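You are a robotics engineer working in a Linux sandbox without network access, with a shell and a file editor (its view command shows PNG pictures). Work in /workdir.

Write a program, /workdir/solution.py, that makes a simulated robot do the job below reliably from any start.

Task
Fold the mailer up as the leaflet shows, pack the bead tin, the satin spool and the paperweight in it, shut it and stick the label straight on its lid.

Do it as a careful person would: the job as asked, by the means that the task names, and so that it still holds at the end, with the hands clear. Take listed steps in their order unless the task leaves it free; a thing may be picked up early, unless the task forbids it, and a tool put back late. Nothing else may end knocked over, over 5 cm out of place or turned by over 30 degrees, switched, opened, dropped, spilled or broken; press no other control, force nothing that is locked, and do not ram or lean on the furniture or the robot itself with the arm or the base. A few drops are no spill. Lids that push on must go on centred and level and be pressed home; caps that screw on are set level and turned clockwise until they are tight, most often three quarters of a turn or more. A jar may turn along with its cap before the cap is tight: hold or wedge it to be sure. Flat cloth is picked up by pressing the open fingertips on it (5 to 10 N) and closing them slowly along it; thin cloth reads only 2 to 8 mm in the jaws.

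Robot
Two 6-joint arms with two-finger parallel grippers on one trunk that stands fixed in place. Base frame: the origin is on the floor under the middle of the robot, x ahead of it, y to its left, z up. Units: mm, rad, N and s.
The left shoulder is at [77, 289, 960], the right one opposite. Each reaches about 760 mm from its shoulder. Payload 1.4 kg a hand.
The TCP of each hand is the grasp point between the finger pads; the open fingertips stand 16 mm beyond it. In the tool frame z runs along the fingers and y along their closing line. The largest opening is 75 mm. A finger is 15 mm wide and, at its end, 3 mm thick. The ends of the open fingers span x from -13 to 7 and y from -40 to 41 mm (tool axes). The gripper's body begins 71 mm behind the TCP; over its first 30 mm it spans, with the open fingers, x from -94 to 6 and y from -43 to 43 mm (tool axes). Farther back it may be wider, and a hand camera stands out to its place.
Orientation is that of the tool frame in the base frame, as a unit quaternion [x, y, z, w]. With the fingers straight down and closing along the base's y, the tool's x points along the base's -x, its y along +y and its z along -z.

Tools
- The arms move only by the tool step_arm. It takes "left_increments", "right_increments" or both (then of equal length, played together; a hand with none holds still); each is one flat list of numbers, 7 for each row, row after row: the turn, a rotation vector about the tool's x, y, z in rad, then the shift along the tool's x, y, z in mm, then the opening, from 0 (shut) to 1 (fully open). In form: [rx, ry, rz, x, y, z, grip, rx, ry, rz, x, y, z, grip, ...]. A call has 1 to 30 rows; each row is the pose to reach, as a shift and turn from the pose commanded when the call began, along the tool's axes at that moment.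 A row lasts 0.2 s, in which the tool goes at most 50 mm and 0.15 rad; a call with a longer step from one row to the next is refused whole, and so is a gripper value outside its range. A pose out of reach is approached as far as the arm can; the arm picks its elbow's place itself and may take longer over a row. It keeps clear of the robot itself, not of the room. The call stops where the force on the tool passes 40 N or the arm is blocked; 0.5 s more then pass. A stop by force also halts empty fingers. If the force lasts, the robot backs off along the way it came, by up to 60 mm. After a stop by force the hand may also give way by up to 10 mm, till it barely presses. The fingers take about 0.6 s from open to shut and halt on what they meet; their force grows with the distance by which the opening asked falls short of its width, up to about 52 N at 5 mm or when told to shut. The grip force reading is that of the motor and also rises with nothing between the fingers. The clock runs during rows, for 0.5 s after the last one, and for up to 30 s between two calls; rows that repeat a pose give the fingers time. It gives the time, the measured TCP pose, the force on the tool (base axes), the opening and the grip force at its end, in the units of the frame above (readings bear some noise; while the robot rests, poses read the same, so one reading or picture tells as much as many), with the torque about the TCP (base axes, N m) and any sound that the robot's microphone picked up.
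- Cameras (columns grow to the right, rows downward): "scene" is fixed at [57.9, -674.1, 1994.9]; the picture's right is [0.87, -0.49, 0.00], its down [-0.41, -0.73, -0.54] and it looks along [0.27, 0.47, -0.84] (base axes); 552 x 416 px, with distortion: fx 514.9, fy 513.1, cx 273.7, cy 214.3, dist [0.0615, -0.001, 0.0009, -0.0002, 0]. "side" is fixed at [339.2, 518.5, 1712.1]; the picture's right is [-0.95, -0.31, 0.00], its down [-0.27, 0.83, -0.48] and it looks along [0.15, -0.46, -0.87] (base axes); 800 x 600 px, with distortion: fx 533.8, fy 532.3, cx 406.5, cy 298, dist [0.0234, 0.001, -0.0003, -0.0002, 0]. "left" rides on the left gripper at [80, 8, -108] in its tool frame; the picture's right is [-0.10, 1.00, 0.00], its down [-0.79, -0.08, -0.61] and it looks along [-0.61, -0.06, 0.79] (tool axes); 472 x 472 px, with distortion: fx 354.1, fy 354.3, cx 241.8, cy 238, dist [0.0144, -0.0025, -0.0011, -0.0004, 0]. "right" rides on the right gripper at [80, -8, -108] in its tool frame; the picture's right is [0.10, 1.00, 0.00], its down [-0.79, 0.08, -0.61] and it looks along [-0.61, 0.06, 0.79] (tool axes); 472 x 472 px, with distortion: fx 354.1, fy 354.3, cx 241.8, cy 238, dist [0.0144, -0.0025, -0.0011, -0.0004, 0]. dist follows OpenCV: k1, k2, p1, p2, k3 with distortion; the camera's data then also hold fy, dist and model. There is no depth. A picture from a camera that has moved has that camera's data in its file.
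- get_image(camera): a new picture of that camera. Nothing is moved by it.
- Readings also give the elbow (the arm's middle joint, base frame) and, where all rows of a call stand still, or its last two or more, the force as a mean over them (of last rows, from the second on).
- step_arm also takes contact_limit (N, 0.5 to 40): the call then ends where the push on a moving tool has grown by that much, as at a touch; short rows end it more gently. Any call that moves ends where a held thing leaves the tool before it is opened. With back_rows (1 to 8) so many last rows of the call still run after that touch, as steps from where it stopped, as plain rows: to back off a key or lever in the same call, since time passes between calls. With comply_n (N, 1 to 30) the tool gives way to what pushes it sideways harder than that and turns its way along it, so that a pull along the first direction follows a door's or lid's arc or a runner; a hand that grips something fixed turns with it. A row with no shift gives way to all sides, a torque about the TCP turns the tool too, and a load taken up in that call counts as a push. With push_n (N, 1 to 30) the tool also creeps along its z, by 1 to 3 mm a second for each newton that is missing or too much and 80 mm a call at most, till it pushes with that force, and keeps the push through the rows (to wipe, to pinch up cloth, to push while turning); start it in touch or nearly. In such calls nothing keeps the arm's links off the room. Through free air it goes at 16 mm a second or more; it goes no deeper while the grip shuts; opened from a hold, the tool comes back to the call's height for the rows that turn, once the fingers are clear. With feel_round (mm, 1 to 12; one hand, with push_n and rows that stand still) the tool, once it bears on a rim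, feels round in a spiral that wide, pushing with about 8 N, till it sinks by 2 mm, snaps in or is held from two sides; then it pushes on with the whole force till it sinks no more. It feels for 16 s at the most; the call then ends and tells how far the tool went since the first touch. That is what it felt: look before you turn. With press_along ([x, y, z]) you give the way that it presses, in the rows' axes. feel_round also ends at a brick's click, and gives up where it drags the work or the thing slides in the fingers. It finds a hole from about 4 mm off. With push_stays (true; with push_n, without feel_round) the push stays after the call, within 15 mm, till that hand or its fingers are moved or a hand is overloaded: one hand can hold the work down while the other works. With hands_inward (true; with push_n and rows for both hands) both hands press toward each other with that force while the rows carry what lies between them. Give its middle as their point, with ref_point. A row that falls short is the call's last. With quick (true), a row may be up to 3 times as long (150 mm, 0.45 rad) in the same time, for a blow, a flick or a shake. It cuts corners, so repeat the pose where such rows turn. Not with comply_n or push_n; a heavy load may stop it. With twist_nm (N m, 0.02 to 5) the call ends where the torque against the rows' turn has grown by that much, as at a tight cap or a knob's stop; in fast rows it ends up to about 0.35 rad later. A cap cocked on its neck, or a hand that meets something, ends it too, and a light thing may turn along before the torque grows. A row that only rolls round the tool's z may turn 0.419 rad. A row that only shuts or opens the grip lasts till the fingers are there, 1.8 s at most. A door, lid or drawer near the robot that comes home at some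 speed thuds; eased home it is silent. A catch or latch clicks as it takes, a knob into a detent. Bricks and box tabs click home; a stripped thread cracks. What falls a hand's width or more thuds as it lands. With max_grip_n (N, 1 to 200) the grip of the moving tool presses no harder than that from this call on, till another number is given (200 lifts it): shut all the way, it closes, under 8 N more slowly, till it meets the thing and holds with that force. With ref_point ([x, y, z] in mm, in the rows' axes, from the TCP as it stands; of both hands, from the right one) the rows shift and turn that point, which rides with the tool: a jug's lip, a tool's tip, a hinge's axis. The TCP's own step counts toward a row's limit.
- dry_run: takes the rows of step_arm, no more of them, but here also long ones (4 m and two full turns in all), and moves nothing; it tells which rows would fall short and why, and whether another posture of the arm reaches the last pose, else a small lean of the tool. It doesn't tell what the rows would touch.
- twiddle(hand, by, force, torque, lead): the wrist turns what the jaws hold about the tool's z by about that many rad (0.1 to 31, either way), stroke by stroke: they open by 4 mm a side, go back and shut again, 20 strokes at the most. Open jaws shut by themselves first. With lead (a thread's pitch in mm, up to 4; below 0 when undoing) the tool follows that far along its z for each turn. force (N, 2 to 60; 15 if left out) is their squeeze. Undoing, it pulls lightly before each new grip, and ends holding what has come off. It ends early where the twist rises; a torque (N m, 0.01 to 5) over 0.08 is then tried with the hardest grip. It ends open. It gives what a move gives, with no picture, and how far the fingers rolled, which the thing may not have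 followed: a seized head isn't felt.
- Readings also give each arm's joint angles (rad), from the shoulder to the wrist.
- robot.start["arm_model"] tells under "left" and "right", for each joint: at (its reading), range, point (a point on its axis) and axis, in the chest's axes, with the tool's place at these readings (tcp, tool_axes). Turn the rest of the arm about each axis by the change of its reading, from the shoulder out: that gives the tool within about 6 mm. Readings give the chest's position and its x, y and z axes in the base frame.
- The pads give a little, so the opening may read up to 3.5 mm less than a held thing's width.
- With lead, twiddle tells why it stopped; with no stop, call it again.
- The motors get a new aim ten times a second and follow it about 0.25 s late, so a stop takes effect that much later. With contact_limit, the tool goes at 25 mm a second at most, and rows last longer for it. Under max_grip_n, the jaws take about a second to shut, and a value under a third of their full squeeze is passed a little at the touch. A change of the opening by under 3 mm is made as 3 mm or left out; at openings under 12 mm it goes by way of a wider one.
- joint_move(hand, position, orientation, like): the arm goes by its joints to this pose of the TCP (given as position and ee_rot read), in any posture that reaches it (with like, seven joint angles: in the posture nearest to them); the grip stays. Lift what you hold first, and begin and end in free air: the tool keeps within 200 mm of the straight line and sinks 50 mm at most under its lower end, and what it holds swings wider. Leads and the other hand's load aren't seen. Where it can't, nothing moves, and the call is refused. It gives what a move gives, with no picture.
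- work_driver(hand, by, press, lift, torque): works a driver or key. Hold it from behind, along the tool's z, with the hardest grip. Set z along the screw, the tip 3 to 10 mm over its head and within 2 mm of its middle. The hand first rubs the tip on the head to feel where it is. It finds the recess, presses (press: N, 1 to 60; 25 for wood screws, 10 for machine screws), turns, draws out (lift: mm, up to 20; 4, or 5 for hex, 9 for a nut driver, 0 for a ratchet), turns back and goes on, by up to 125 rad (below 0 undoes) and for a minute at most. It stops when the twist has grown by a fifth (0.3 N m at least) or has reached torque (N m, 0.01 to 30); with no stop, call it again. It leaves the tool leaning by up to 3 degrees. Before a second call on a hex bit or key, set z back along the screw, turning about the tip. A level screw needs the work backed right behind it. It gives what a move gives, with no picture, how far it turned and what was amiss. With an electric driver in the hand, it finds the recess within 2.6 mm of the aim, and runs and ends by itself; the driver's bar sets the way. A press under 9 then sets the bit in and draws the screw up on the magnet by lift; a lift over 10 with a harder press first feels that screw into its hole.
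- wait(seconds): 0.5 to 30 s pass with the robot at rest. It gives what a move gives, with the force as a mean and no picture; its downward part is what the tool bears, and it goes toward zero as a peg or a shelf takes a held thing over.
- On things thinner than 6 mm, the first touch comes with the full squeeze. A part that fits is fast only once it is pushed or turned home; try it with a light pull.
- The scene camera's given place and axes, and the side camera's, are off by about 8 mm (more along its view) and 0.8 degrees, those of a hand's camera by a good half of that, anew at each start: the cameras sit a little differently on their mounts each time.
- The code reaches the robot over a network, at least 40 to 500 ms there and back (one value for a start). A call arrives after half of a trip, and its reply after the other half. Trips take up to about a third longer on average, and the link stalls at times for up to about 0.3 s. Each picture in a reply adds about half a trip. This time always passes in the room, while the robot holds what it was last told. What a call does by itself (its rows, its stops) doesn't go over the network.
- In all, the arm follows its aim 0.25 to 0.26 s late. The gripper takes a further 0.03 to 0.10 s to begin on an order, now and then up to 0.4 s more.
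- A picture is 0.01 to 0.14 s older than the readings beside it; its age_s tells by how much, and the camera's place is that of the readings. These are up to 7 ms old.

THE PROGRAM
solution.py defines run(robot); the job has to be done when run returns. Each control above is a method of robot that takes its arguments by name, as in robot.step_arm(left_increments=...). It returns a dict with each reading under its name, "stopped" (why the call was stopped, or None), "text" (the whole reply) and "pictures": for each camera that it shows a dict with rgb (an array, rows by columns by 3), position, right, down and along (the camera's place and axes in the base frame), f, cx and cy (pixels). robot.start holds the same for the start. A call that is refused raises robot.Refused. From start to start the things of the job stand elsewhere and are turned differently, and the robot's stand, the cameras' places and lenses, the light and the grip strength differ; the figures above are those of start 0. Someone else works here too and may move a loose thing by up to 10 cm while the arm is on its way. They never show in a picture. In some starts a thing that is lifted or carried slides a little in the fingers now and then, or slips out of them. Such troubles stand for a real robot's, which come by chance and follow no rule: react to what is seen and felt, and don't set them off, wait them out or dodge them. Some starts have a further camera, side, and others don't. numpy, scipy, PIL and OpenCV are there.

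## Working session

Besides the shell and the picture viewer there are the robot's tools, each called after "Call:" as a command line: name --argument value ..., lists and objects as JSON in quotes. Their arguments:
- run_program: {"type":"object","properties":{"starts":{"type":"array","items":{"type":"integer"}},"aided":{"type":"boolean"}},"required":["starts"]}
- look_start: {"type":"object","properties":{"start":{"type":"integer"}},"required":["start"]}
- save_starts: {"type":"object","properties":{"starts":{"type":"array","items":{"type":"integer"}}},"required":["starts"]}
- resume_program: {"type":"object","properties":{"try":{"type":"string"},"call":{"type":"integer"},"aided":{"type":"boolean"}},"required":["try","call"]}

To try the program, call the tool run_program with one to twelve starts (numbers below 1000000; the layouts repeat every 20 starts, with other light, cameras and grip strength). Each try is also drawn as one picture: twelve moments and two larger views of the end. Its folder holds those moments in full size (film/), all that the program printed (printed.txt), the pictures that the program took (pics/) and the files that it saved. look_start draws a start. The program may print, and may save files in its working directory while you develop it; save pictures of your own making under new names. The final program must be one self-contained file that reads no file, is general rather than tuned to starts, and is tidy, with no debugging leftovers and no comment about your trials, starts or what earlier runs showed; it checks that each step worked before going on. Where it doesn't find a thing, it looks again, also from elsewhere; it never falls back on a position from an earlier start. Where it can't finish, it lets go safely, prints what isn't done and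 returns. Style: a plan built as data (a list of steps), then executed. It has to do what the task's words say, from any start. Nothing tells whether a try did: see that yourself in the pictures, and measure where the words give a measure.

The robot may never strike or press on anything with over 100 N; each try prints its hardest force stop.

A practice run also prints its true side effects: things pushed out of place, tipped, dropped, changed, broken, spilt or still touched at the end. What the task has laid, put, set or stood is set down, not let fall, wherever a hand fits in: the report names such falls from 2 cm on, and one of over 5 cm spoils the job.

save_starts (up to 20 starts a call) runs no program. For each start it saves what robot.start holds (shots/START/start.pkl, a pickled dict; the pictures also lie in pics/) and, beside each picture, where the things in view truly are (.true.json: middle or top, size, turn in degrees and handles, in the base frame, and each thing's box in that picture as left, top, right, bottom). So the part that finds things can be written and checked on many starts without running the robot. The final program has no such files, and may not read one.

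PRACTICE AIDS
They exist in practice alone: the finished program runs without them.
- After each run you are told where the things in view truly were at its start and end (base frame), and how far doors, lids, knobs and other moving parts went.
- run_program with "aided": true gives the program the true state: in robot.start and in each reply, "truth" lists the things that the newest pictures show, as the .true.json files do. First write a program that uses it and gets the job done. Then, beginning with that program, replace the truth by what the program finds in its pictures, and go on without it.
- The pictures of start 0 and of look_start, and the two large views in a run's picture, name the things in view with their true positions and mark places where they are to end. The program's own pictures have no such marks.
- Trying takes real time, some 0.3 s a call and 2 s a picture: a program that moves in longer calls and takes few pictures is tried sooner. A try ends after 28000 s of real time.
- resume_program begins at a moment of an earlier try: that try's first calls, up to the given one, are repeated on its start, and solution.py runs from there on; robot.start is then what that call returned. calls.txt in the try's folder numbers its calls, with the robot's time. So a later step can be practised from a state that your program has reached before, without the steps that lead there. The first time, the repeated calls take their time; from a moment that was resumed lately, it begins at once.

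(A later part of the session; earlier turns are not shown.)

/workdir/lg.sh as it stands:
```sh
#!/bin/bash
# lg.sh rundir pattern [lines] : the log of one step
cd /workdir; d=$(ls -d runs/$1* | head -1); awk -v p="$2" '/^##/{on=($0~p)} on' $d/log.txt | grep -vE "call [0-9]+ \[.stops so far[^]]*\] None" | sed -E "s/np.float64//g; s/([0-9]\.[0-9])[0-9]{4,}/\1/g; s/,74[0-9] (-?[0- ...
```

Call:
run_program --starts '[60,62,63,65,66,68,71,74]' --aided true

```text
start 60: the program ran to its end; ended at 431 s after 187 calls; force stops 0; side effects: none; picture: runs/099_start60/film.png
truly, at the start (base frame, mm): mailer middle [403.0, 73.0, 741.0], turned -71.0 degrees; bead tin middle [478.0, -280.0, 758.0], turned -98.0 degrees; mailer inside top [407.0, 75.0, 743.0], turned -71.0 degrees; satin spool middle [392.0, -260.0, 758.0], turned -98.0 degrees; paperweight middle [565.0, -287.0, 758.0], turned -92.0 degrees; label middle [434.0, 377.0, 815.0], turned -93.0 degrees; label feeder middle [472.0, 375.0, 777.0], turned -93.0 degrees; mailer left inner wall middle [343.0, 253.0, 741.0], turned to 0.0 degrees (shut 90.0, open 0.0); mailer left wall top middle [354.0, 220.0, 741.0], turned to 0.0 degrees (shut 90.0, open 0.0); mailer left outer wall middle [365.0, 187.0, 741.0], turned to -0.0 degrees (shut 90.0, open 0.0); mailer left front ear middle [289.0, 150.0, 741.0], turned to -0.0 degrees (shut 90.0, open 0.0); mailer left back ear middle [448.0, 203.0, 741.0], turned to 0.0 degrees (shut 90.0, open 0.0); order picking board middle [478.0, -275.0, 744.0], turned -98.0 degrees; mailer left lid wing middle [532.0, 222.0, 741.0], turned to 0.0 degrees (shut 90.0, open 0.0)
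truly, at the end (base frame, mm): mailer middle [403.0, 74.0, 742.0], turned -72.0 degrees; bead tin middle [478.0, -280.0, 758.0], turned -98.0 degrees; mailer inside top [406.0, 75.0, 743.0], turned -72.0 degrees; satin spool middle [392.0, -260.0, 758.0], turned -98.0 degrees; paperweight middle [565.0, -287.0, 758.0], turned -92.0 degrees; label middle [434.0, 377.0, 815.0], turned -93.0 degrees; order picking board middle [478.0, -275.0, 744.0], turned -98.0 degrees; mailer right inner wall middle [461.0, -102.0, 759.0], turned to 3.5 degrees (shut 90.0, open 0.0); label feeder middle [472.0, 375.0, 777.0], turned -93.0 degrees; mailer right wall top middle [452.0, -73.0, 743.0], turned to 23.5 degrees (shut 90.0, open 0.0); mailer right outer wall middle [441.0, -40.0, 742.0], turned to 0.2 degrees (shut 90.0, open 0.0); mailer left inner wall middle [343.0, 253.0, 742.0], turned to -0.3 degrees (shut 90.0, open 0.0); mailer right back ear middle [517.0, -3.0, 742.0], turned to 0.0 degrees (shut 90.0, open 0.0); mailer right front ear middle [357.0, -56.0, 742.0], turned to 0.0 degrees (shut 90.0, open 0.0); mailer left wall top middle [354.0, 220.0, 742.0], turned to -0.4 degrees (shut 90.0, open 0.0); mailer right lid wing middle [595.0, 32.0, 742.0], turned to 0.0 degrees (shut 90.0, open 0.0)
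truly, parts that move: mailer left inner wall turns from 90 (shut) to 0 (open) degrees: 0 at the start, -0.3 to 0 on the way, -0.3 at the end; mailer left wall top turns from 90 (shut) to 0 (open) degrees: 0 at the start, -0.4 to 0 on the way, -0.4 at the end; mailer left outer wall turns from 90 (shut) to 0 (open) degrees: -0 at the start, -0 to 0.5 on the way, 0.5 at the end; mailer left front ear turns from 90 (shut) to 0 (open) degrees: -0 at the start, -0 to -0 on the way, 0 at the end; mailer left back ear turns from 90 (shut) to 0 (open) degrees: 0 at the start, 0 to 0 on the way, -0 at the end; mailer left lid wing turns from 90 (shut) to 0 (open) degrees: 0 at the start, 0 to 0 on the way, 0 at the end; mailer right inner wall turns from 90 (shut) to 0 (open) degrees: 0 at the start, 0 to 15.6 on the way, 3.5 at the end; mailer right front ear turns from 90 (shut) to 0 (open) degrees: -0 at the start, -0 to -0 on the way, 0 at the end
END

start 62: the program ran to its end; ended at 313 s after 140 calls; force stops 0; side effects: none; picture: runs/099_start62/film.png
truly, at the start (base frame, mm): mailer middle [299.0, 158.0, 741.0], turned -79.0 degrees; bead tin middle [390.0, -183.0, 758.0], turned 67.0 degrees; mailer inside top [303.0, 159.0, 743.0], turned -79.0 degrees; satin spool middle [468.0, -225.0, 758.0], turned 67.0 degrees; paperweight middle [307.0, -154.0, 758.0], turned 73.0 degrees; label middle [341.0, 496.0, 815.0], turned -86.0 degrees; mailer left outer wall middle [277.0, 276.0, 741.0], turned to -0.0 degrees (shut 90.0, open 0.0); mailer left back ear middle [361.0, 280.0, 741.0], turned to 0.0 degrees (shut 90.0, open 0.0); mailer left wall top middle [270.0, 310.0, 741.0], turned to 0.0 degrees (shut 90.0, open 0.0);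 mailer back wall middle [383.0, 174.0, 741.0], turned to -0.0 degrees (shut 90.0, open 0.0); mailer left inner wall middle [264.0, 344.0, 741.0], turned to 0.0 degrees (shut 90.0, open 0.0); mailer left front ear middle [196.0, 249.0, 741.0], turned to -0.0 degrees (shut 90.0, open 0.0); mailer front wall middle [215.0, 142.0, 741.0], turned to 0.0 degrees (shut 90.0, open 0.0); mailer left lid wing middle [447.0, 288.0, 741.0], turned to 0.0 degrees (shut 90.0, open 0.0); mailer lid middle [465.0, 189.0, 741.0], turned to -0.0 degrees (shut 90.0, open 0.0); order picking board middle [388.0, -188.0, 744.0], turned 67.0 degrees
truly, at the end (base frame, mm): mailer middle [299.0, 158.0, 741.0], turned -79.0 degrees; bead tin middle [390.0, -183.0, 758.0], turned 67.0 degrees; mailer inside top [303.0, 159.0, 743.0], turned -79.0 degrees; satin spool middle [468.0, -225.0, 758.0], turned 67.0 degrees; paperweight middle [307.0, -154.0, 758.0], turned 73.0 degrees; label middle [341.0, 496.0, 815.0], turned -86.0 degrees; order picking board middle [388.0, -188.0, 744.0], turned 67.0 degrees; mailer right inner wall middle [333.0, -22.0, 762.0], turned to 1.3 degrees (shut 90.0, open 0.0); label feeder middle [379.0, 498.0, 777.0], turned -86.0 degrees; mailer right wall top middle [327.0, 6.0, 744.0], turned to 30.3 degrees (shut 90.0, open 0.0); mailer right outer wall middle [321.0, 40.0, 742.0], turned to 0.7 degrees (shut 90.0, open 0.0); mailer right front ear middle [236.0, 36.0, 742.0], turned to 0.0 degrees (shut 90.0, open 0.0); mailer left inner wall middle [264.0, 344.0, 742.0], turned to -0.0 degrees (shut 90.0, open 0.0); mailer left wall top middle [270.0, 310.0, 742.0], turned to -0.0 degrees (shut 90.0, open 0.0); mailer right back ear middle [401.0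, 67.0, 742.0], turned to 0.0 degrees (shut 90.0, open 0.0); mailer left outer wall middle [277.0, 276.0, 742.0], turned to 0.0 degrees (shut 90.0, open 0.0)
truly, parts that move: mailer left outer wall turns from 90 (shut) to 0 (open) degrees: -0 at the start, -0 to -0 on the way, 0 at the end; mailer left back ear turns from 90 (shut) to 0 (open) degrees: 0 at the start, 0 to 0 on the way, 0 at the end; mailer left wall top turns from 90 (shut) to 0 (open) degrees: 0 at the start, 0 to 0 on the way, -0 at the end; mailer back wall turns from 90 (shut) to 0 (open) degrees: -0 at the start, -0 to -0 on the way, 0 at the end; mailer left inner wall turns from 90 (shut) to 0 (open) degrees: 0 at the start, 0 to 0 on the way, -0 at the end; mailer left front ear turns from 90 (shut) to 0 (open) degrees: -0 at the start, -0 to -0 on the way, 0 at the end; mailer front wall turns from 90 (shut) to 0 (open) degrees: 0 at the start, 0 to 0 on the way, 0 at the end; mailer left lid wing turns from 90 (shut) to 0 (open) degrees: 0 at the start, 0 to 0 on the way, 0 at the end
END

start 63: the program ran to its end; ended at 214 s after 110 calls; force stops 0; side effects: none; picture: runs/099_start63/film.png
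truly, at the start (base frame, mm): mailer middle [370.0, 125.0, 741.0], turned -89.0 degrees; bead tin middle [383.0, -231.0, 758.0], turned -75.0 degrees; mailer inside top [374.0, 125.0, 743.0], turned -89.0 degrees; satin spool middle [295.0, -245.0, 758.0], turned -75.0 degrees; paperweight middle [466.0, -203.0, 758.0], turned -69.0 degrees; label middle [397.0, 457.0, 815.0], turned -113.0 degrees; mailer left outer wall middle [368.0, 245.0, 741.0], turned to -0.0 degrees (shut 90.0, open 0.0); mailer front wall middle [285.0, 124.0, 741.0], turned to 0.0 degrees (shut 90.0, open 0.0); mailer left front ear middle [284.0, 233.0, 741.0], turned to -0.0 degrees (shut 90.0, open 0.0); mailer left wall top middle [368.0, 280.0, 741.0], turned to 0.0 degrees (shut 90.0, open 0.0); mailer back wall middle [456.0, 127.0, 741.0], turned to -0.0 degrees (shut 90.0, open 0.0); mailer left back ear middle [453.0, 235.0, 741.0], turned to 0.0 degrees (shut 90.0, open 0.0); mailer left inner wall middle [367.0, 314.0, 741.0], turned to 0.0 degrees (shut 90.0, open 0.0); mailer right outer wall middle [372.0, 5.0, 741.0], turned to -0.0 degrees (shut 90.0, open 0.0); mailer right front ear middle [288.0, 15.0, 741.0], turned to -0.0 degrees (shut 90.0, open 0.0); mailer right back ear middle [456.0, 18.0, 741.0], turned to 0.0 degrees (shut 90.0, open 0.0)
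truly, at the end (base frame, mm): mailer middle [370.0, 125.0, 741.0], turned -89.0 degrees; bead tin middle [383.0, -231.0, 758.0], turned -75.0 degrees; mailer inside top [374.0, 125.0, 743.0], turned -89.0 degrees; satin spool middle [295.0, -245.0, 758.0], turned -75.0 degrees; paperweight middle [466.0, -203.0, 758.0], turned -69.0 degrees; label middle [397.0, 457.0, 815.0], turned -113.0 degrees; order picking board middle [381.0, -226.0, 744.0], turned -75.0 degrees; mailer right inner wall middle [373.0, -58.0, 760.0], turned to 30.8 degrees (shut 90.0, open 0.0); label feeder middle [432.0, 442.0, 777.0], turned -113.0 degrees; mailer right wall top middle [373.0, -30.0, 742.0], turned to 5.4 degrees (shut 90.0, open 0.0); mailer right outer wall middle [372.0, 5.0, 742.0], turned to 0.0 degrees (shut 90.0, open 0.0); mailer right back ear middle [456.0, 18.0, 742.0], turned to 0.0 degrees (shut 90.0, open 0.0); mailer left inner wall middle [367.0, 314.0, 742.0], turned to -0.0 degrees (shut 90.0, open 0.0); mailer right front ear middle [288.0, 15.0, 742.0], turned to 0.0 degrees (shut 90.0, open 0.0); mailer right lid wing middle [541.0, 28.0, 742.0], turned to -0.0 degrees (shut 90.0, open 0.0); mailer left wall top middle [368.0, 280.0, 742.0], turned to -0.0 degrees (shut 90.0, open 0.0)
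truly, parts that move: mailer left outer wall turns from 90 (shut) to 0 (open) degrees: -0 at the start, -0 to -0 on the way, 0 at the end; mailer front wall turns from 90 (shut) to 0 (open) degrees: 0 at the start, 0 to 0 on the way, 0 at the end; mailer left front ear turns from 90 (shut) to 0 (open) degrees: -0 at the start, -0 to -0 on the way, 0 at the end; mailer left wall top turns from 90 (shut) to 0 (open) degrees: 0 at the start, 0 to 0 on the way, -0 at the end; mailer back wall turns from 90 (shut) to 0 (open) degrees: -0 at the start, -0 to -0 on the way, 0 at the end; mailer left back ear turns from 90 (shut) to 0 (open) degrees: 0 at the start, 0 to 0 on the way, 0 at the end; mailer left inner wall turns from 90 (shut) to 0 (open) degrees: 0 at the start, 0 to 0 on the way, -0 at the end; mailer right outer wall turns from 90 (shut) to 0 (open) degrees: -0 at the start, -0 to 4.7 on the way, 0 at the end
END

start 65: the program ran to its end; ended at 156 s after 99 calls; force stops 0; side effects: none; picture: runs/099_start65/film.png
truly, at the start (base frame, mm): mailer middle [456.0, 39.0, 741.0], turned -70.0 degrees; bead tin middle [451.0, -263.0, 758.0], turned -81.0 degrees; mailer inside top [460.0, 40.0, 743.0], turned -70.0 degrees; satin spool middle [362.0, -267.0, 758.0], turned -81.0 degrees; paperweight middle [537.0, -245.0, 758.0], turned -75.0 degrees; label middle [385.0, 387.0, 815.0], turned -107.0 degrees; order picking board middle [450.0, -258.0, 744.0], turned -81.0 degrees; mailer right front ear middle [414.0, -92.0, 741.0], turned to -0.0 degrees (shut 90.0, open 0.0); mailer left front ear middle [340.0, 112.0, 741.0], turned to -0.0 degrees (shut 90.0, open 0.0); mailer right inner wall middle [520.0, -139.0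, 741.0], turned to 0.0 degrees (shut 90.0, open 0.0); mailer right wall top middle [509.0, -107.0, 741.0], turned to 0.0 degrees (shut 90.0, open 0.0); mailer right outer wall middle [497.0, -74.0, 741.0], turned to -0.0 degrees (shut 90.0, open 0.0); mailer front wall middle [376.0, 10.0, 741.0], turned to 0.0 degrees (shut 90.0, open 0.0); mailer left outer wall middle [415.0, 152.0, 741.0], turned to -0.0 degrees (shut 90.0, open 0.0); mailer left wall top middle [403.0, 184.0, 741.0], turned to 0.0 degrees (shut 90.0, open 0.0); mailer left inner wall middle [391.0, 217.0, 741.0], turned to 0.0 degrees (shut 90.0, open 0.0)
truly, at the end (base frame, mm): mailer middle [456.0, 39.0, 741.0], turned -70.0 degrees; bead tin middle [451.0, -263.0, 758.0], turned -81.0 degrees; mailer inside top [460.0, 40.0, 743.0], turned -70.0 degrees; satin spool middle [362.0, -267.0, 758.0], turned -81.0 degrees; paperweight middle [537.0, -245.0, 758.0], turned -75.0 degrees; label middle [385.0, 387.0, 815.0], turned -107.0 degrees; order picking board middle [450.0, -258.0, 744.0], turned -81.0 degrees; mailer right inner wall middle [520.0, -139.0, 741.0], turned to 0.0 degrees (shut 90.0, open 0.0); mailer right wall top middle [509.0, -107.0, 741.0], turned to 0.0 degrees (shut 90.0, open 0.0); mailer right outer wall middle [497.0, -74.0, 741.0], turned to -0.0 degrees (shut 90.0, open 0.0); mailer right front ear middle [414.0, -92.0, 741.0], turned to -0.0 degrees (shut 90.0, open 0.0); label feeder middle [421.0, 376.0, 777.0], turned -107.0 degrees; mailer right back ear middle [572.0, -35.0, 741.0], turned to 0.0 degrees (shut 90.0, open 0.0); mailer front wall middle [376.0, 10.0, 741.0], turned to 0.0 degrees (shut 90.0, open 0.0); mailer right lid wing middle [650.0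, 2.0, 741.0], turned to 0.0 degrees (shut 90.0, open 0.0); mailer back wall middle [536.0, 68.0, 741.0], turned to -0.0 degrees (shut 90.0, open 0.0)
truly, parts that move: mailer right front ear turns from 90 (shut) to 0 (open) degrees: -0 at the start, -0 to -0 on the way, -0 at the end; mailer left front ear turns from 90 (shut) to 0 (open) degrees: -0 at the start, -0 to -0 on the way, -0 at the end; mailer right inner wall turns from 90 (shut) to 0 (open) degrees: 0 at the start, 0 to 0 on the way, 0 at the end; mailer right wall top turns from 90 (shut) to 0 (open) degrees: 0 at the start, 0 to 0 on the way, 0 at the end; mailer right outer wall turns from 90 (shut) to 0 (open) degrees: -0 at the start, -0 to -0 on the way, -0 at the end; mailer front wall turns from 90 (shut) to 0 (open) degrees: 0 at the start, 0 to 0 on the way, 0 at the end; mailer left outer wall turns from 90 (shut) to 0 (open) degrees: -0 at the start, -0 to -0 on the way, -0 at the end; mailer left wall top turns from 90 (shut) to 0 (open) degrees: 0 at the start, 0 to 0 on the way, 0 at the end
END

start 66: the program ran to its end; ended at 203 s after 111 calls; force stops 0; side effects: none; picture: runs/099_start66/film.png
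truly, at the start (base frame, mm): mailer middle [431.0, 43.0, 741.0], turned -72.0 degrees; bead tin middle [420.0, -307.0, 758.0], turned -87.0 degrees; mailer inside top [435.0, 44.0, 743.0], turned -72.0 degrees; satin spool middle [332.0, -303.0, 758.0], turned -87.0 degrees; paperweight middle [508.0, -298.0, 758.0], turned -81.0 degrees; label middle [429.0, 353.0, 815.0], turned -101.0 degrees; mailer right front ear middle [384.0, -86.0, 741.0], turned to -0.0 degrees (shut 90.0, open 0.0); order picking board middle [420.0, -302.0, 744.0], turned -87.0 degrees; mailer right inner wall middle [489.0, -138.0, 741.0], turned to 0.0 degrees (shut 90.0, open 0.0); mailer right wall top middle [478.0, -105.0, 741.0], turned to 0.0 degrees (shut 90.0, open 0.0); mailer right outer wall middle [468.0, -72.0, 741.0], turned to -0.0 degrees (shut 90.0, open 0.0); label feeder middle [466.0, 346.0, 777.0], turned -101.0 degrees; mailer front wall middle [350.0, 17.0, 741.0], turned to 0.0 degrees (shut 90.0, open 0.0); mailer left inner wall middle [374.0, 223.0, 741.0], turned to 0.0 degrees (shut 90.0, open 0.0); mailer right back ear middle [544.0, -36.0, 741.0], turned to 0.0 degrees (shut 90.0, open 0.0); mailer left wall top middle [385.0, 190.0, 741.0], turned to 0.0 degrees (shut 90.0, open 0.0)
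truly, at the end (base frame, mm): mailer middle [431.0, 43.0, 741.0], turned -73.0 degrees; bead tin middle [420.0, -307.0, 758.0], turned -87.0 degrees; mailer inside top [435.0, 44.0, 743.0], turned -73.0 degrees; satin spool middle [332.0, -303.0, 758.0], turned -87.0 degrees; paperweight middle [508.0, -298.0, 758.0], turned -81.0 degrees; label middle [429.0, 353.0, 815.0], turned -101.0 degrees; order picking board middle [420.0, -302.0, 744.0], turned -87.0 degrees; mailer right inner wall middle [486.0, -132.0, 762.0], turned to 4.0 degrees (shut 90.0, open 0.0); mailer right wall top middle [478.0, -105.0, 744.0], turned to 27.7 degrees (shut 90.0, open 0.0); mailer right outer wall middle [467.0, -72.0, 742.0], turned to 0.5 degrees (shut 90.0, open 0.0); mailer right front ear middle [384.0, -86.0, 742.0], turned to 0.0 degrees (shut 90.0, open 0.0); label feeder middle [466.0, 346.0, 777.0], turned -101.0 degrees; mailer right back ear middle [544.0, -36.0, 742.0], turned to -0.0 degrees (shut 90.0, open 0.0); mailer left inner wall middle [374.0, 223.0, 742.0], turned to -0.0 degrees (shut 90.0, open 0.0); mailer right lid wing middle [623.0, -2.0, 742.0], turned to -0.0 degrees (shut 90.0, open 0.0); mailer left wall top middle [385.0, 190.0, 742.0], turned to -0.0 degrees (shut 90.0, open 0.0)
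truly, parts that move: mailer right front ear turns from 90 (shut) to 0 (open) degrees: -0 at the start, -0 to -0 on the way, 0 at the end; mailer right inner wall turns from 90 (shut) to 0 (open) degrees: 0 at the start, 0 to 15.4 on the way, 4 at the end; mailer right wall top turns from 90 (shut) to 0 (open) degrees: 0 at the start, 0 to 60.3 on the way, 27.7 at the end; mailer right outer wall turns from 90 (shut) to 0 (open) degrees: -0 at the start, -0 to 10.5 on the way, 0.5 at the end; mailer front wall turns from 90 (shut) to 0 (open) degrees: 0 at the start, 0 to 0 on the way, 0 at the end; mailer left inner wall turns from 90 (shut) to 0 (open) degrees: 0 at the start, 0 to 0 on the way, -0 at the end; mailer right back ear turns from 90 (shut) to 0 (open) degrees: 0 at the start, 0 to 0 on the way, -0 at the end; mailer left wall top turns from 90 (shut) to 0 (open) degrees: 0 at the start, 0 to 0 on the way, -0 at the end
END

start 68: the program ran to its end; ended at 193 s after 98 calls; force stops 0; side effects: none; picture: runs/099_start68/film.png
truly, at the start (base frame, mm): mailer middle [362.0, 151.0, 741.0], turned -53.0 degrees; bead tin middle [358.0, -192.0, 758.0], turned -102.0 degrees; mailer inside top [365.0, 154.0, 743.0], turned -53.0 degrees; satin spool middle [274.0, -165.0, 758.0], turned -102.0 degrees; paperweight middle [445.0, -206.0, 758.0], turned -96.0 degrees; label middle [279.0, 497.0, 815.0], turned -116.0 degrees; mailer right front ear middle [361.0, 14.0, 741.0], turned to -0.0 degrees (shut 90.0, open 0.0); mailer front wall middle [294.0, 100.0, 741.0], turned to 0.0 degrees (shut 90.0, open 0.0); order picking board middle [359.0, -187.0, 744.0], turned -102.0 degrees; mailer right outer wall middle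 [435.0, 56.0, 741.0], turned to -0.0 degrees (shut 90.0, open 0.0); mailer left front ear middle [229.0, 187.0, 741.0], turned to -0.0 degrees (shut 90.0, open 0.0); mailer right wall top middle [456.0, 28.0, 741.0], turned to 0.0 degrees (shut 90.0, open 0.0); mailer left outer wall middle [289.0, 247.0, 741.0], turned to -0.0 degrees (shut 90.0, open 0.0); mailer right inner wall middle [476.0, 1.0, 741.0], turned to 0.0 degrees (shut 90.0, open 0.0); mailer left wall top middle [268.0, 275.0, 741.0], turned to 0.0 degrees (shut 90.0, open 0.0); mailer back wall middle [430.0, 203.0, 741.0], turned to -0.0 degrees (shut 90.0, open 0.0)
truly, at the end (base frame, mm): mailer middle [362.0, 151.0, 741.0], turned -53.0 degrees; bead tin middle [358.0, -192.0, 758.0], turned -102.0 degrees; mailer inside top [365.0, 154.0, 743.0], turned -53.0 degrees; satin spool middle [274.0, -165.0, 758.0], turned -102.0 degrees; paperweight middle [445.0, -206.0, 758.0], turned -96.0 degrees; label middle [279.0, 497.0, 815.0], turned -116.0 degrees; order picking board middle [359.0, -187.0, 744.0], turned -102.0 degrees; label feeder middle [313.0, 480.0, 777.0], turned -116.0 degrees; mailer right inner wall middle [476.0, 1.0, 741.0], turned to 0.0 degrees (shut 90.0, open 0.0); mailer right front ear middle [361.0, 14.0, 741.0], turned to -0.0 degrees (shut 90.0, open 0.0); mailer right wall top middle [456.0, 28.0, 741.0], turned to 0.0 degrees (shut 90.0, open 0.0); mailer left lid wing middle [436.0, 334.0, 741.0], turned to 0.0 degrees (shut 90.0, open 0.0); mailer right outer wall middle [435.0, 56.0, 741.0], turned to -0.0 degrees (shut 90.0, open 0.0); mailer left inner wall middle [247.0, 302.0, 741.0], turned to 0.0 degrees (shut 90.0, open 0.0); mailer left back ear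 middle [363.0, 289.0, 741.0], turned to 0.0 degrees (shut 90.0, open 0.0); mailer left wall top middle [268.0, 275.0, 741.0], turned to 0.0 degrees (shut 90.0, open 0.0)
truly, parts that move: mailer right front ear turns from 90 (shut) to 0 (open) degrees: -0 at the start, -0 to -0 on the way, -0 at the end; mailer front wall turns from 90 (shut) to 0 (open) degrees: 0 at the start, 0 to 0 on the way, 0 at the end; mailer right outer wall turns from 90 (shut) to 0 (open) degrees: -0 at the start, -0 to -0 on the way, -0 at the end; mailer left front ear turns from 90 (shut) to 0 (open) degrees: -0 at the start, -0 to -0 on the way, -0 at the end; mailer right wall top turns from 90 (shut) to 0 (open) degrees: 0 at the start, 0 to 0 on the way, 0 at the end; mailer left outer wall turns from 90 (shut) to 0 (open) degrees: -0 at the start, -0 to -0 on the way, -0 at the end; mailer right inner wall turns from 90 (shut) to 0 (open) degrees: 0 at the start, 0 to 0 on the way, 0 at the end; mailer left wall top turns from 90 (shut) to 0 (open) degrees: 0 at the start, 0 to 0 on the way, 0 at the end
END

start 71: the program ran to its end; ended at 211 s after 115 calls; force stops 0; side effects: none; picture: runs/099_start71/film.png
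truly, at the start (base frame, mm): mailer middle [301.0, 65.0, 741.0], turned -95.0 degrees; bead tin middle [361.0, -258.0, 758.0], turned -88.0 degrees; mailer inside top [305.0, 64.0, 743.0], turned -95.0 degrees; satin spool middle [273.0, -252.0, 758.0], turned -88.0 degrees; paperweight middle [449.0, -249.0, 758.0], turned -82.0 degrees; label middle [335.0, 397.0, 815.0], turned -97.0 degrees; mailer right inner wall middle [286.0, -124.0, 741.0], turned to 0.0 degrees (shut 90.0, open 0.0); mailer right wall top middle [289.0, -90.0, 741.0], turned to 0.0 degrees (shut 90.0, open 0.0); mailer right outer wall middle [292.0, -55.0, 741.0], turned to -0.0 degrees (shut 90.0, open 0.0); mailer back wall middle [387.0, 58.0, 741.0], turned to -0.0 degrees (shut 90.0, open 0.0); mailer left outer wall middle [311.0, 184.0, 741.0], turned to -0.0 degrees (shut 90.0, open 0.0); mailer front wall middle [216.0, 71.0, 741.0], turned to 0.0 degrees (shut 90.0, open 0.0); mailer left back ear middle [394.0, 166.0, 741.0], turned to 0.0 degrees (shut 90.0, open 0.0); mailer right back ear middle [377.0, -50.0, 741.0], turned to 0.0 degrees (shut 90.0, open 0.0); mailer left front ear middle [226.0, 180.0, 741.0], turned to -0.0 degrees (shut 90.0, open 0.0); mailer left wall top middle [314.0, 219.0, 741.0], turned to 0.0 degrees (shut 90.0, open 0.0)
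truly, at the end (base frame, mm): mailer middle [302.0, 65.0, 742.0], turned -94.0 degrees; bead tin middle [361.0, -258.0, 758.0], turned -88.0 degrees; mailer inside top [306.0, 64.0, 743.0], turned -94.0 degrees; satin spool middle [273.0, -252.0, 758.0], turned -88.0 degrees; paperweight middle [449.0, -249.0, 758.0], turned -82.0 degrees; label middle [335.0, 397.0, 815.0], turned -97.0 degrees; order picking board middle [361.0, -253.0, 744.0], turned -88.0 degrees; label feeder middle [373.0, 392.0, 777.0], turned -97.0 degrees; mailer right inner wall middle [287.0, -120.0, 760.0], turned to 3.0 degrees (shut 90.0, open 0.0); mailer right wall top middle [289.0, -89.0, 744.0], turned to 24.8 degrees (shut 90.0, open 0.0); mailer right back ear middle [377.0, -50.0, 742.0], turned to 0.0 degrees (shut 90.0, open 0.0); mailer right lid wing middle [463.0, -49.0, 742.0], turned to -0.0 degrees (shut 90.0, open 0.0); mailer right outer wall middle [292.0, -55.0, 742.0], turned to 0.6 degrees (shut 90.0, open 0.0); mailer left inner wall middle [316.0, 253.0, 742.0], turned to -0.0 degrees (shut 90.0, open 0.0); mailer right front ear middle [209.0, -37.0, 742.0], turned to -0.0 degrees (shut 90.0, open 0.0); mailer left wall top middle [314.0, 219.0, 742.0], turned to -0.0 degrees (shut 90.0, open 0.0)
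truly, parts that move: mailer right inner wall turns from 90 (shut) to 0 (open) degrees: 0 at the start, -1.3 to 14.9 on the way, 3 at the end; mailer right wall top turns from 90 (shut) to 0 (open) degrees: 0 at the start, 0 to 52.9 on the way, 24.8 at the end; mailer right outer wall turns from 90 (shut) to 0 (open) degrees: -0 at the start, -0 to 13.9 on the way, 0.6 at the end; mailer back wall turns from 90 (shut) to 0 (open) degrees: -0 at the start, -0 to -0 on the way, 0 at the end; mailer left outer wall turns from 90 (shut) to 0 (open) degrees: -0 at the start, -0 to -0 on the way, 0 at the end; mailer front wall turns from 90 (shut) to 0 (open) degrees: 0 at the start, 0 to 0 on the way, -0 at the end; mailer left back ear turns from 90 (shut) to 0 (open) degrees: 0 at the start, 0 to 0 on the way, 0 at the end; mailer right back ear turns from 90 (shut) to 0 (open) degrees: 0 at the start, 0 to 0 on the way, 0 at the end
END

start 74: the program ran to its end; ended at 230 s after 111 calls; force stops 0; side effects: none; picture: runs/099_start74/film.png
truly, at the start (base frame, mm): mailer middle [356.0, 108.0, 741.0], turned -88.0 degrees; bead tin middle [399.0, -214.0, 758.0], turned -74.0 degrees; mailer inside top [360.0, 108.0, 743.0], turned -88.0 degrees; satin spool middle [312.0, -230.0, 758.0], turned -74.0 degrees; paperweight middle [482.0, -185.0, 758.0], turned -68.0 degrees; label middle [371.0, 424.0, 815.0], turned -107.0 degrees; mailer left outer wall middle [352.0, 228.0, 741.0], turned to -0.0 degrees (shut 90.0, open 0.0); mailer left wall top middle [350.0, 263.0, 741.0], turned to 0.0 degrees (shut 90.0, open 0.0); mailer left front ear middle [268.0, 213.0, 741.0], turned to -0.0 degrees (shut 90.0, open 0.0); mailer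 left back ear middle [436.0, 220.0, 741.0], turned to 0.0 degrees (shut 90.0, open 0.0); mailer front wall middle [271.0, 105.0, 741.0], turned to 0.0 degrees (shut 90.0, open 0.0); mailer back wall middle [442.0, 111.0, 741.0], turned to -0.0 degrees (shut 90.0, open 0.0); mailer left inner wall middle [349.0, 297.0, 741.0], turned to 0.0 degrees (shut 90.0, open 0.0); mailer left lid wing middle [522.0, 215.0, 741.0], turned to 0.0 degrees (shut 90.0, open 0.0); mailer lid middle [526.0, 115.0, 741.0], turned to -0.0 degrees (shut 90.0, open 0.0); mailer right outer wall middle [361.0, -12.0, 741.0], turned to -0.0 degrees (shut 90.0, open 0.0)
truly, at the end (base frame, mm): mailer middle [356.0, 108.0, 741.0], turned -88.0 degrees; bead tin middle [399.0, -214.0, 758.0], turned -74.0 degrees; mailer inside top [360.0, 108.0, 743.0], turned -88.0 degrees; satin spool middle [312.0, -230.0, 758.0], turned -74.0 degrees; paperweight middle [482.0, -185.0, 758.0], turned -68.0 degrees; label middle [371.0, 424.0, 815.0], turned -107.0 degrees; order picking board middle [398.0, -209.0, 744.0], turned -74.0 degrees; mailer right inner wall middle [364.0, -75.0, 762.0], turned to 4.0 degrees (shut 90.0, open 0.0); mailer right wall top middle [362.0, -46.0, 744.0], turned to 27.4 degrees (shut 90.0, open 0.0); label feeder middle [408.0, 412.0, 777.0], turned -107.0 degrees; mailer right back ear middle [445.0, 3.0, 742.0], turned to 0.0 degrees (shut 90.0, open 0.0); mailer right outer wall middle [361.0, -12.0, 742.0], turned to 0.6 degrees (shut 90.0, open 0.0); mailer right lid wing middle [530.0, 15.0, 742.0], turned to -0.0 degrees (shut 90.0, open 0.0); mailer right front ear middle [277.0, -4.0, 742.0], turned to 0.0 degrees (shut 90.0, open 0.0); mailer left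 inner wall middle [349.0, 297.0, 742.0], turned to -0.0 degrees (shut 90.0, open 0.0); mailer left wall top middle [350.0, 263.0, 742.0], turned to -0.0 degrees (shut 90.0, open 0.0)
truly, parts that move: mailer left outer wall turns from 90 (shut) to 0 (open) degrees: -0 at the start, -0 to -0 on the way, 0 at the end; mailer left wall top turns from 90 (shut) to 0 (open) degrees: 0 at the start, 0 to 0 on the way, -0 at the end; mailer left front ear turns from 90 (shut) to 0 (open) degrees: -0 at the start, -0 to -0 on the way, 0 at the end; mailer left back ear turns from 90 (shut) to 0 (open) degrees: 0 at the start, 0 to 0 on the way, 0 at the end; mailer front wall turns from 90 (shut) to 0 (open) degrees: 0 at the start, 0 to 0 on the way, 0 at the end; mailer back wall turns from 90 (shut) to 0 (open) degrees: -0 at the start, -0 to -0 on the way, 0 at the end; mailer left inner wall turns from 90 (shut) to 0 (open) degrees: 0 at the start, 0 to 0 on the way, -0 at the end; mailer left lid wing turns from 90 (shut) to 0 (open) degrees: 0 at the start, 0 to 0 on the way, 0 at the end
END
```

```bash
cd /workdir; for s in 63 60 62; do echo == $s; W=200 ./lg.sh 099_start$s 'crease the' 42 | grep -v "pin \|option"; done; grep -h "^  item" runs/099*/log.txt | awk '{print $2,$3,$4}' | sort | tr '\n' ';' | cut -c1-2500
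```

```text
== 63
## crease the right side 0 call 83
 stroke ['right inner wall'] (16, 0) ((32.5), 'board') [(33, 'board', 0), (35, 'board', 1), (30, 'board', 2)]
88 caught r at[0. -195.4 46.8] err[0. -8.6 -3.3] felt[-0.1 5.6 -1.1] op24.5 | M370,125 1 Row=4.7 Rwt=15.5 Riw=15.0
89 a[6] r at[-1.7 -212.9 5.2] err[-1.7 1.3 1.7] felt[0.4 0.1 -0.4] op23.9 | M370,125 1 Row=0.2 Rwt=0.4 Riw=-0.7
90 a[34] r at[0.2 -201.7 33.5] err[0.2 -7.4 -3. ] felt[0. 5.8 -0.6] op24.3 | M370,125 1 Row=3.0 Rwt=10.3 Riw=8.7
91 a[84] r at[1.2 -145. 70.7] err[1.2 0.7 4.3] felt[0.2 2.6 -2.5] op23.9 | M370,125 1 Row=-0.0 Rwt=18.6 Riw=73.2
91 [84] r at[1.2 -145. 70.7] err[1.2 0.7 4.3] felt[0.2 2.6 -2.5] op23.9 | M370,125 1 
92 off | M370,125 1 Rwt=5.4 Riw=30.8
 off aim right [-3.5 4.3 -13.6 8.6 -4.1 -6. ]
 state Rwt=40
 stroke ['left inner wall'] ((-15.1), 0) ((-15.1), 'feeder') [(-15, 'feeder', 0), (-15, 'feeder', 2), (-15, 'feeder', 1)]
skip left
 best_key 0.0 right [-97.5 -363. 155.1] [-1. 0. 0. 0. 1. 0. 0. 0. -1.]
 item satin spool 0.65 ('err', array([-3.5, -0.7]), (-16.0))
 item bead tin 0.34 ('err', array([-3.2, -0.2]), (-16.0))
 item paperweight 0.29 ('err', array([-1.7, -1.7]), (-22.0))
 best_key 0.0 right [-12.9 -350. 155.1] [-1. 0. 0. 0. 1. 0. 0. 0. -1.]
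 item satin spool 0.1 ('err', array([0.4, -4.8]), (-16.0))
 item bead tin 0.3 ('err', array([-3.2, -0.2]), (-16.0))
 item paperweight 0.32 ('err', array([-1.7, -1.7]), (-22.0))
 best_key 0.5 right [50. -324.2 150.3] [-1. 0. -0.2 0. 1. 0. 0.2 -0. -1. ]
 item satin spool 0.01 ('err', array([149.1, 28.7]), (-16.0))
 item bead tin 0.1 ('err', array([-3.2, -0.2]), (-16.0))
 item paperweight 0.33 ('err', array([-1.7, -1.7]), (-22.0))
== 60
## crease the right side 0 call 89
 stroke ['right inner wall'] (16, 0) ((43.5), 'right wall top') [(44, 'right wall top', 0), (44, 'right wall top', 1), (44, 'right wall top', 2)]
94 caught r at[-0.7 -191.3 49.9] err[-0.7 -4.9 -1.4] felt[0.1 4.7 -0.9] op24.8 | M403,73 19 Riw=15.6 Row=2.7 Rwt=22.9
95 a[6] r at[0.1 -211.9 6.2] err[0.1 2.2 1.1] felt[0.1 -0.2 -0.5] op24.6 | M403,73 19 Riw=0.2 Row=0.0 Rwt=4.9
96 a[34] r at[-0. -195.5 38. ] err[-0. -1.6 0.1] felt[0.1 4.3 -0.5] op24.6 | M403,73 19 Riw=11.4 Row=2.1 Rwt=18.9
97 a[84] r at[-0.9 -147.7 63.2] err[-0.9 -2.9 -4. ] felt[0.3 2.6 -1.1] op24.6 | M403,73 19 Riw=14.1 Row=13.9 Rwt=53.0
97 [84] r at[-0.9 -147.7 63.2] err[-0.9 -2.9 -4. ] felt[0.3 2.6 -1.1] op24.6 | M403,73 19 
98 off | M403,73 19 Riw=3.7 Row=0.3 Rwt=23.7
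 state Rwt=14 Riw=14
 stroke ['left inner wall'] ((3.4), 2) ((3.4), 'feeder') [(3, 'feeder', 2), (-2, 'feeder', 0), (-10, 'feeder', 1)]
## crease the left side 0 call 106
 stroke ['left inner wall'] ((3.4), 2) ((3.4), 'feeder') [(3, 'feeder', 2), (-2, 'feeder', 0), (-10, 'feeder', 1)]
111 caught l at[-11.1 172.7 54.7] err[0.9 -13.9 4. ] felt[0.1 0.1 -0. ] op24.0 | M403,74 19 
114 caught l at[-11.4 173.3 54.1] err[0.6 -13.3 3.5] felt[-0. -0. -0.3] op24.0 | M403,74 19 
115 a[6] l at[-12.9 213.1 5.8] err[-0.9 -1. 1.7] felt[0.3 -0.1 -0.5] op24.0 | M403,74 19 
116 a[34] l at[-12.9 184.5 41.4] err[-0.9 -9.6 4.4] felt[0.3 -1.4 -0.6] op24.0 | M403,73 19 
117 a[84] l at[-11.8 139.6 68.8] err[0.2 -5.7 2.1] felt[-0. -0. -0.3] op24.0 | M403,74 19 
117 [84] l at[-11.8 139.6 68.8] err[0.2 -5.7 2.1] felt[-0. -0. -0.3] op24.0 | M403,74 19 
118 off | M403,73 19 
 state Rwt=13 Riw=13
## crease the left side 1 call 126
 stroke ['left inner wall'] ((4.2), 2) ((4.2), 'feeder') [(4, 'feeder', 2), (0, 'feeder', 0), (-10, 'feeder', 1)]
131 caught l at[-11.5 172.5 54.6] err[0.5 -13.8 3.2] felt[-0.1 0.1 -0.3] op24.0 | M403,74 19 
134 caught l at[-10.8 172.5 55.1] err[1.2 -13.9 3.7] felt[0. 0.3 1. ] op24.0 | M403,74 19 
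137 caught l at[-10.9 172.3 55.1] err[1.1 -14.1 3.7] felt[0.1 0.1 0.2] op24.0 | M403,74 18 
140 caught l at[-11.2 173.4 53.8] err[0.8 -13. 2.5] felt[0.1 -0.5 -1.2] op24.0 | M403,74 18 
141 a[6] l at[-13.5 211.8 6.3] err[-1.5 -2.3 1.1] felt[0.2 0.5 0. ] op24.0 | M403,74 18 
142 a[34] l at[-15.1 185. 42.4] err[-3.1 -8.9 4.4] felt[0.6 -1.9 -1.2] op24.0 | M403,74 18 
143 a[84] l at[-11.9 139.3 69.2] err[0.1 -5.4 1.9] felt[-0.1 -0.2 -0.7] op24.0 | M403,74 18 
143 [84] l at[-11.9 139.3 69.2] err[0.1 -5.4 1.9] felt[-0.1 -0.2 -0.7] op24.0 | M403,74 18 
144 off | M403,74 18 
 state Rwt=13 Riw=13
== 62
## crease the right side 0 call 87
 stroke ['right inner wall'] (16, 0) ((19.3), 'board') [(19, 'board', 0), (26, 'board', 2), (14, 'board', 1)]
93 caught r at[1.3 -172.2 53.1] err[1.3 14.5 2.4] felt[-0.1 0.2 0.6] op23.9 | M299,158 11 
96 caught r at[0.2 -194. 48.8] err[0.2 -7.4 -1.9] felt[0. 5.5 -1.7] op24.4 | M299,158 11 Row=4.9 Rwt=16.5 Riw=14.8
97 a[6] r at[-1.7 -213. 5.2] err[-1.7 1.2 0.9] felt[0.3 -0. -0.4] op23.9 | M299,158 11 Row=0.0 Rwt=1.4 Riw=-0.8
98 a[34] r at[-2.2 -180.4 41.4] err[-2.2 13.7 4.2] felt[0.2 0.5 0.1] op23.9 | M299,158 11 Rwt=2.9 Riw=0.6
99 a[84] r at[-0.5 -139.1 68. ] err[-0.5 6.2 1.2] felt[0.1 0.3 -0.5] op23.9 | M299,158 11 
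99 [84] r at[-0.5 -139.1 68. ] err[-0.5 6.2 1.2] felt[0.1 0.3 -0.5] op23.9 | M299,158 11 
100 off | M299,158 11 
 state 
## crease the right side 1 call 109
 stroke ['right inner wall'] (16, 0) ((20.5), 'board') [(21, 'board', 0), (27, 'board', 2), (14, 'board', 1)]
115 caught r at[-3. -189.8 51.9] err[-3. -4.9 -1. ] felt[0.5 5. -2.1] op24.7 | M299,158 11 Row=6.5 Rwt=20.5 Riw=14.7
116 a[6] r at[-0.5 -213.6 7.7] err[-0.5 0.4 1.3] felt[0.2 0.3 -0.7] op24.2 | M299,158 11 Row=0.3 Rwt=6.5 Riw=1.1
117 a[34] r at[0.3 -195.5 38.3] err[0.3 -2. -0.6] felt[-0. 4.3 -0.2] op24.4 | M299,158 11 Row=4.7 Rwt=16.2 Riw=9.5
118 a[84] r at[-1.2 -150.3 64.4] err[-1.2 -6.2 -3.3] felt[0.2 3.4 -1. ] op24.4 | M299,158 11 Row=9.8 Rwt=56.4 Riw=12.1
118 [84] r at[-1.2 -150.3 64.4] err[-1.2 -6.2 -3.3] felt[0.2 3.4 -1. ] op24.4 | M299,158 11 
119 [84] r at[-1.1 -144.4 66.5] err[-1.9 -4.5 -3.5] felt[0.3 2.9 -0.7] op24.4 | M299,158 11 Rwt=63.4
120 off | M299,158 11 Row=0.7 Rwt=30.3 Riw=1.3
 state Rwt=37 Riw=-3
 stroke ['left inner wall'] (-inf,) () [(-23, 'stand', 1), (-26, 'stand', 2), (-26, 'stand', 0)]
skip left
 best_key 0.5 right [59.7 -398.1 160.8] [-1. 0.2 -0.2 0.2 1. 0. 0.2 -0. -1. ]
 item satin spool 0.65 ('err', array([4.4, 3.9]), (22.0))
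 item bead tin 0.18 ('err', array([3.1, 3.3]), (22.0))
 item paperweight -0.0 ('err', array([-102.4, 177.6]), (16.0))
 best_key 0.0 right [17.8 -344.2 164.8] [-1. 0.2 0. 0.2 1. 0. 0. 0. -1. ]
 item satin spool 0.64 ('err', array([0.4, 4. ]), (22.0))
 item bead tin 0.32 ('err', array([3.1, -0.7]), (22.0))
 item paperweight 0.17 ('err', array([10.6, -0.4]), (16.0))
 best_key 0.0 right [-51.5 -304.9 164.8] [-1. 0.2 0. 0.2 1. 0. 0. 0. -1. ]
 item satin spool 0.54 ('err', array([0.4, 4. ]), (22.0))
 item bead tin 0.28 ('err', array([3.1, -0.7]), (22.0))
 item paperweight 0.36 ('err', array([2.6, -0.2]), (16.0))
bead tin 0.05;bead tin 0.07;bead tin 0.08;bead tin 0.09;bead tin 0.09;bead tin 0.1;bead tin 0.1;bead tin 0.18;bead tin 0.28;bead tin 0.28;bead tin 0.3;bead tin 0.31;bead tin 0.31;bead tin 0.31;bead tin 0.32;bead tin 0.32;bead tin 0.32;bead tin 0.32;bead tin 0.33;bead tin 0.34;bead tin 0.34;bead tin 0.34;bead tin 0.34;bead tin 0.34;bead tin 0.34;bead tin 0.34;bead tin 0.35;bead tin 0.35;bead tin 0.35;bead tin 0.38;bead tin 0.38;bead tin 0.38;paperweight -0.0 ('err',;paperweight 0.17 ('err',;paperweight 0.2 ('err',;paperweight 0.21 ('err',;paperweight 0.24 ('err',;paperweight 0.25 ('err',;paperweight 0.25 ('err',;paperweight 0.27 ('err',;paperweight 0.27 ('err',;paperweight 0.27 ('err',;paperweight 0.29 ('err',;paperweight 0.3 ('err',;paperweight 0.31 ('err',;paperweight 0.31 ('err',;paperweight 0.31 ('err',;paperweight 0.32 ('err',;paperweight 0.32 ('err',;paperweight 0.32 ('err',;paperweight 0.32 ('err',;paperweight 0.33 ('err',;paperweight 0.33 ('err',;paperweight 0.33 ('err',;paperweight 0.34 ('err',;paperweight 0.34 ('err',;paperweight 0.35 ('err',;paperweight 0.36 ('err',;paperweight 0.36 ('err',;paperweight 0.36 ('err',;paperweight 0.37 ('err',;paperweight 0.37 ('err',;paperweight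 0.38 ('err',;paperweight 0.38 ('err',;satin spool 0.01;satin spool 0.01;satin spool 0.01;satin spool 0.01;satin spool 0.01;satin spool 0.01;satin spool 0.02;satin spool 0.09;satin spool 0.1;satin spool 0.1;satin spool 0.11;satin spool 0.14;satin spool 0.17;satin spool 0.22;satin spool 0.54;satin spool 0.64;satin spool 0.64;satin spool 0.64;satin spool 0.65;satin spool 0.65;satin spool 0.65;satin spool 0.66;satin spool 0.66;satin spool 0.66;satin spool 0.66;satin spool 0.66;satin spool 0.67;satin spool 0.67;satin spool 0.68;satin spool 0.69;satin spool 0.7;satin spool 0.73;
```

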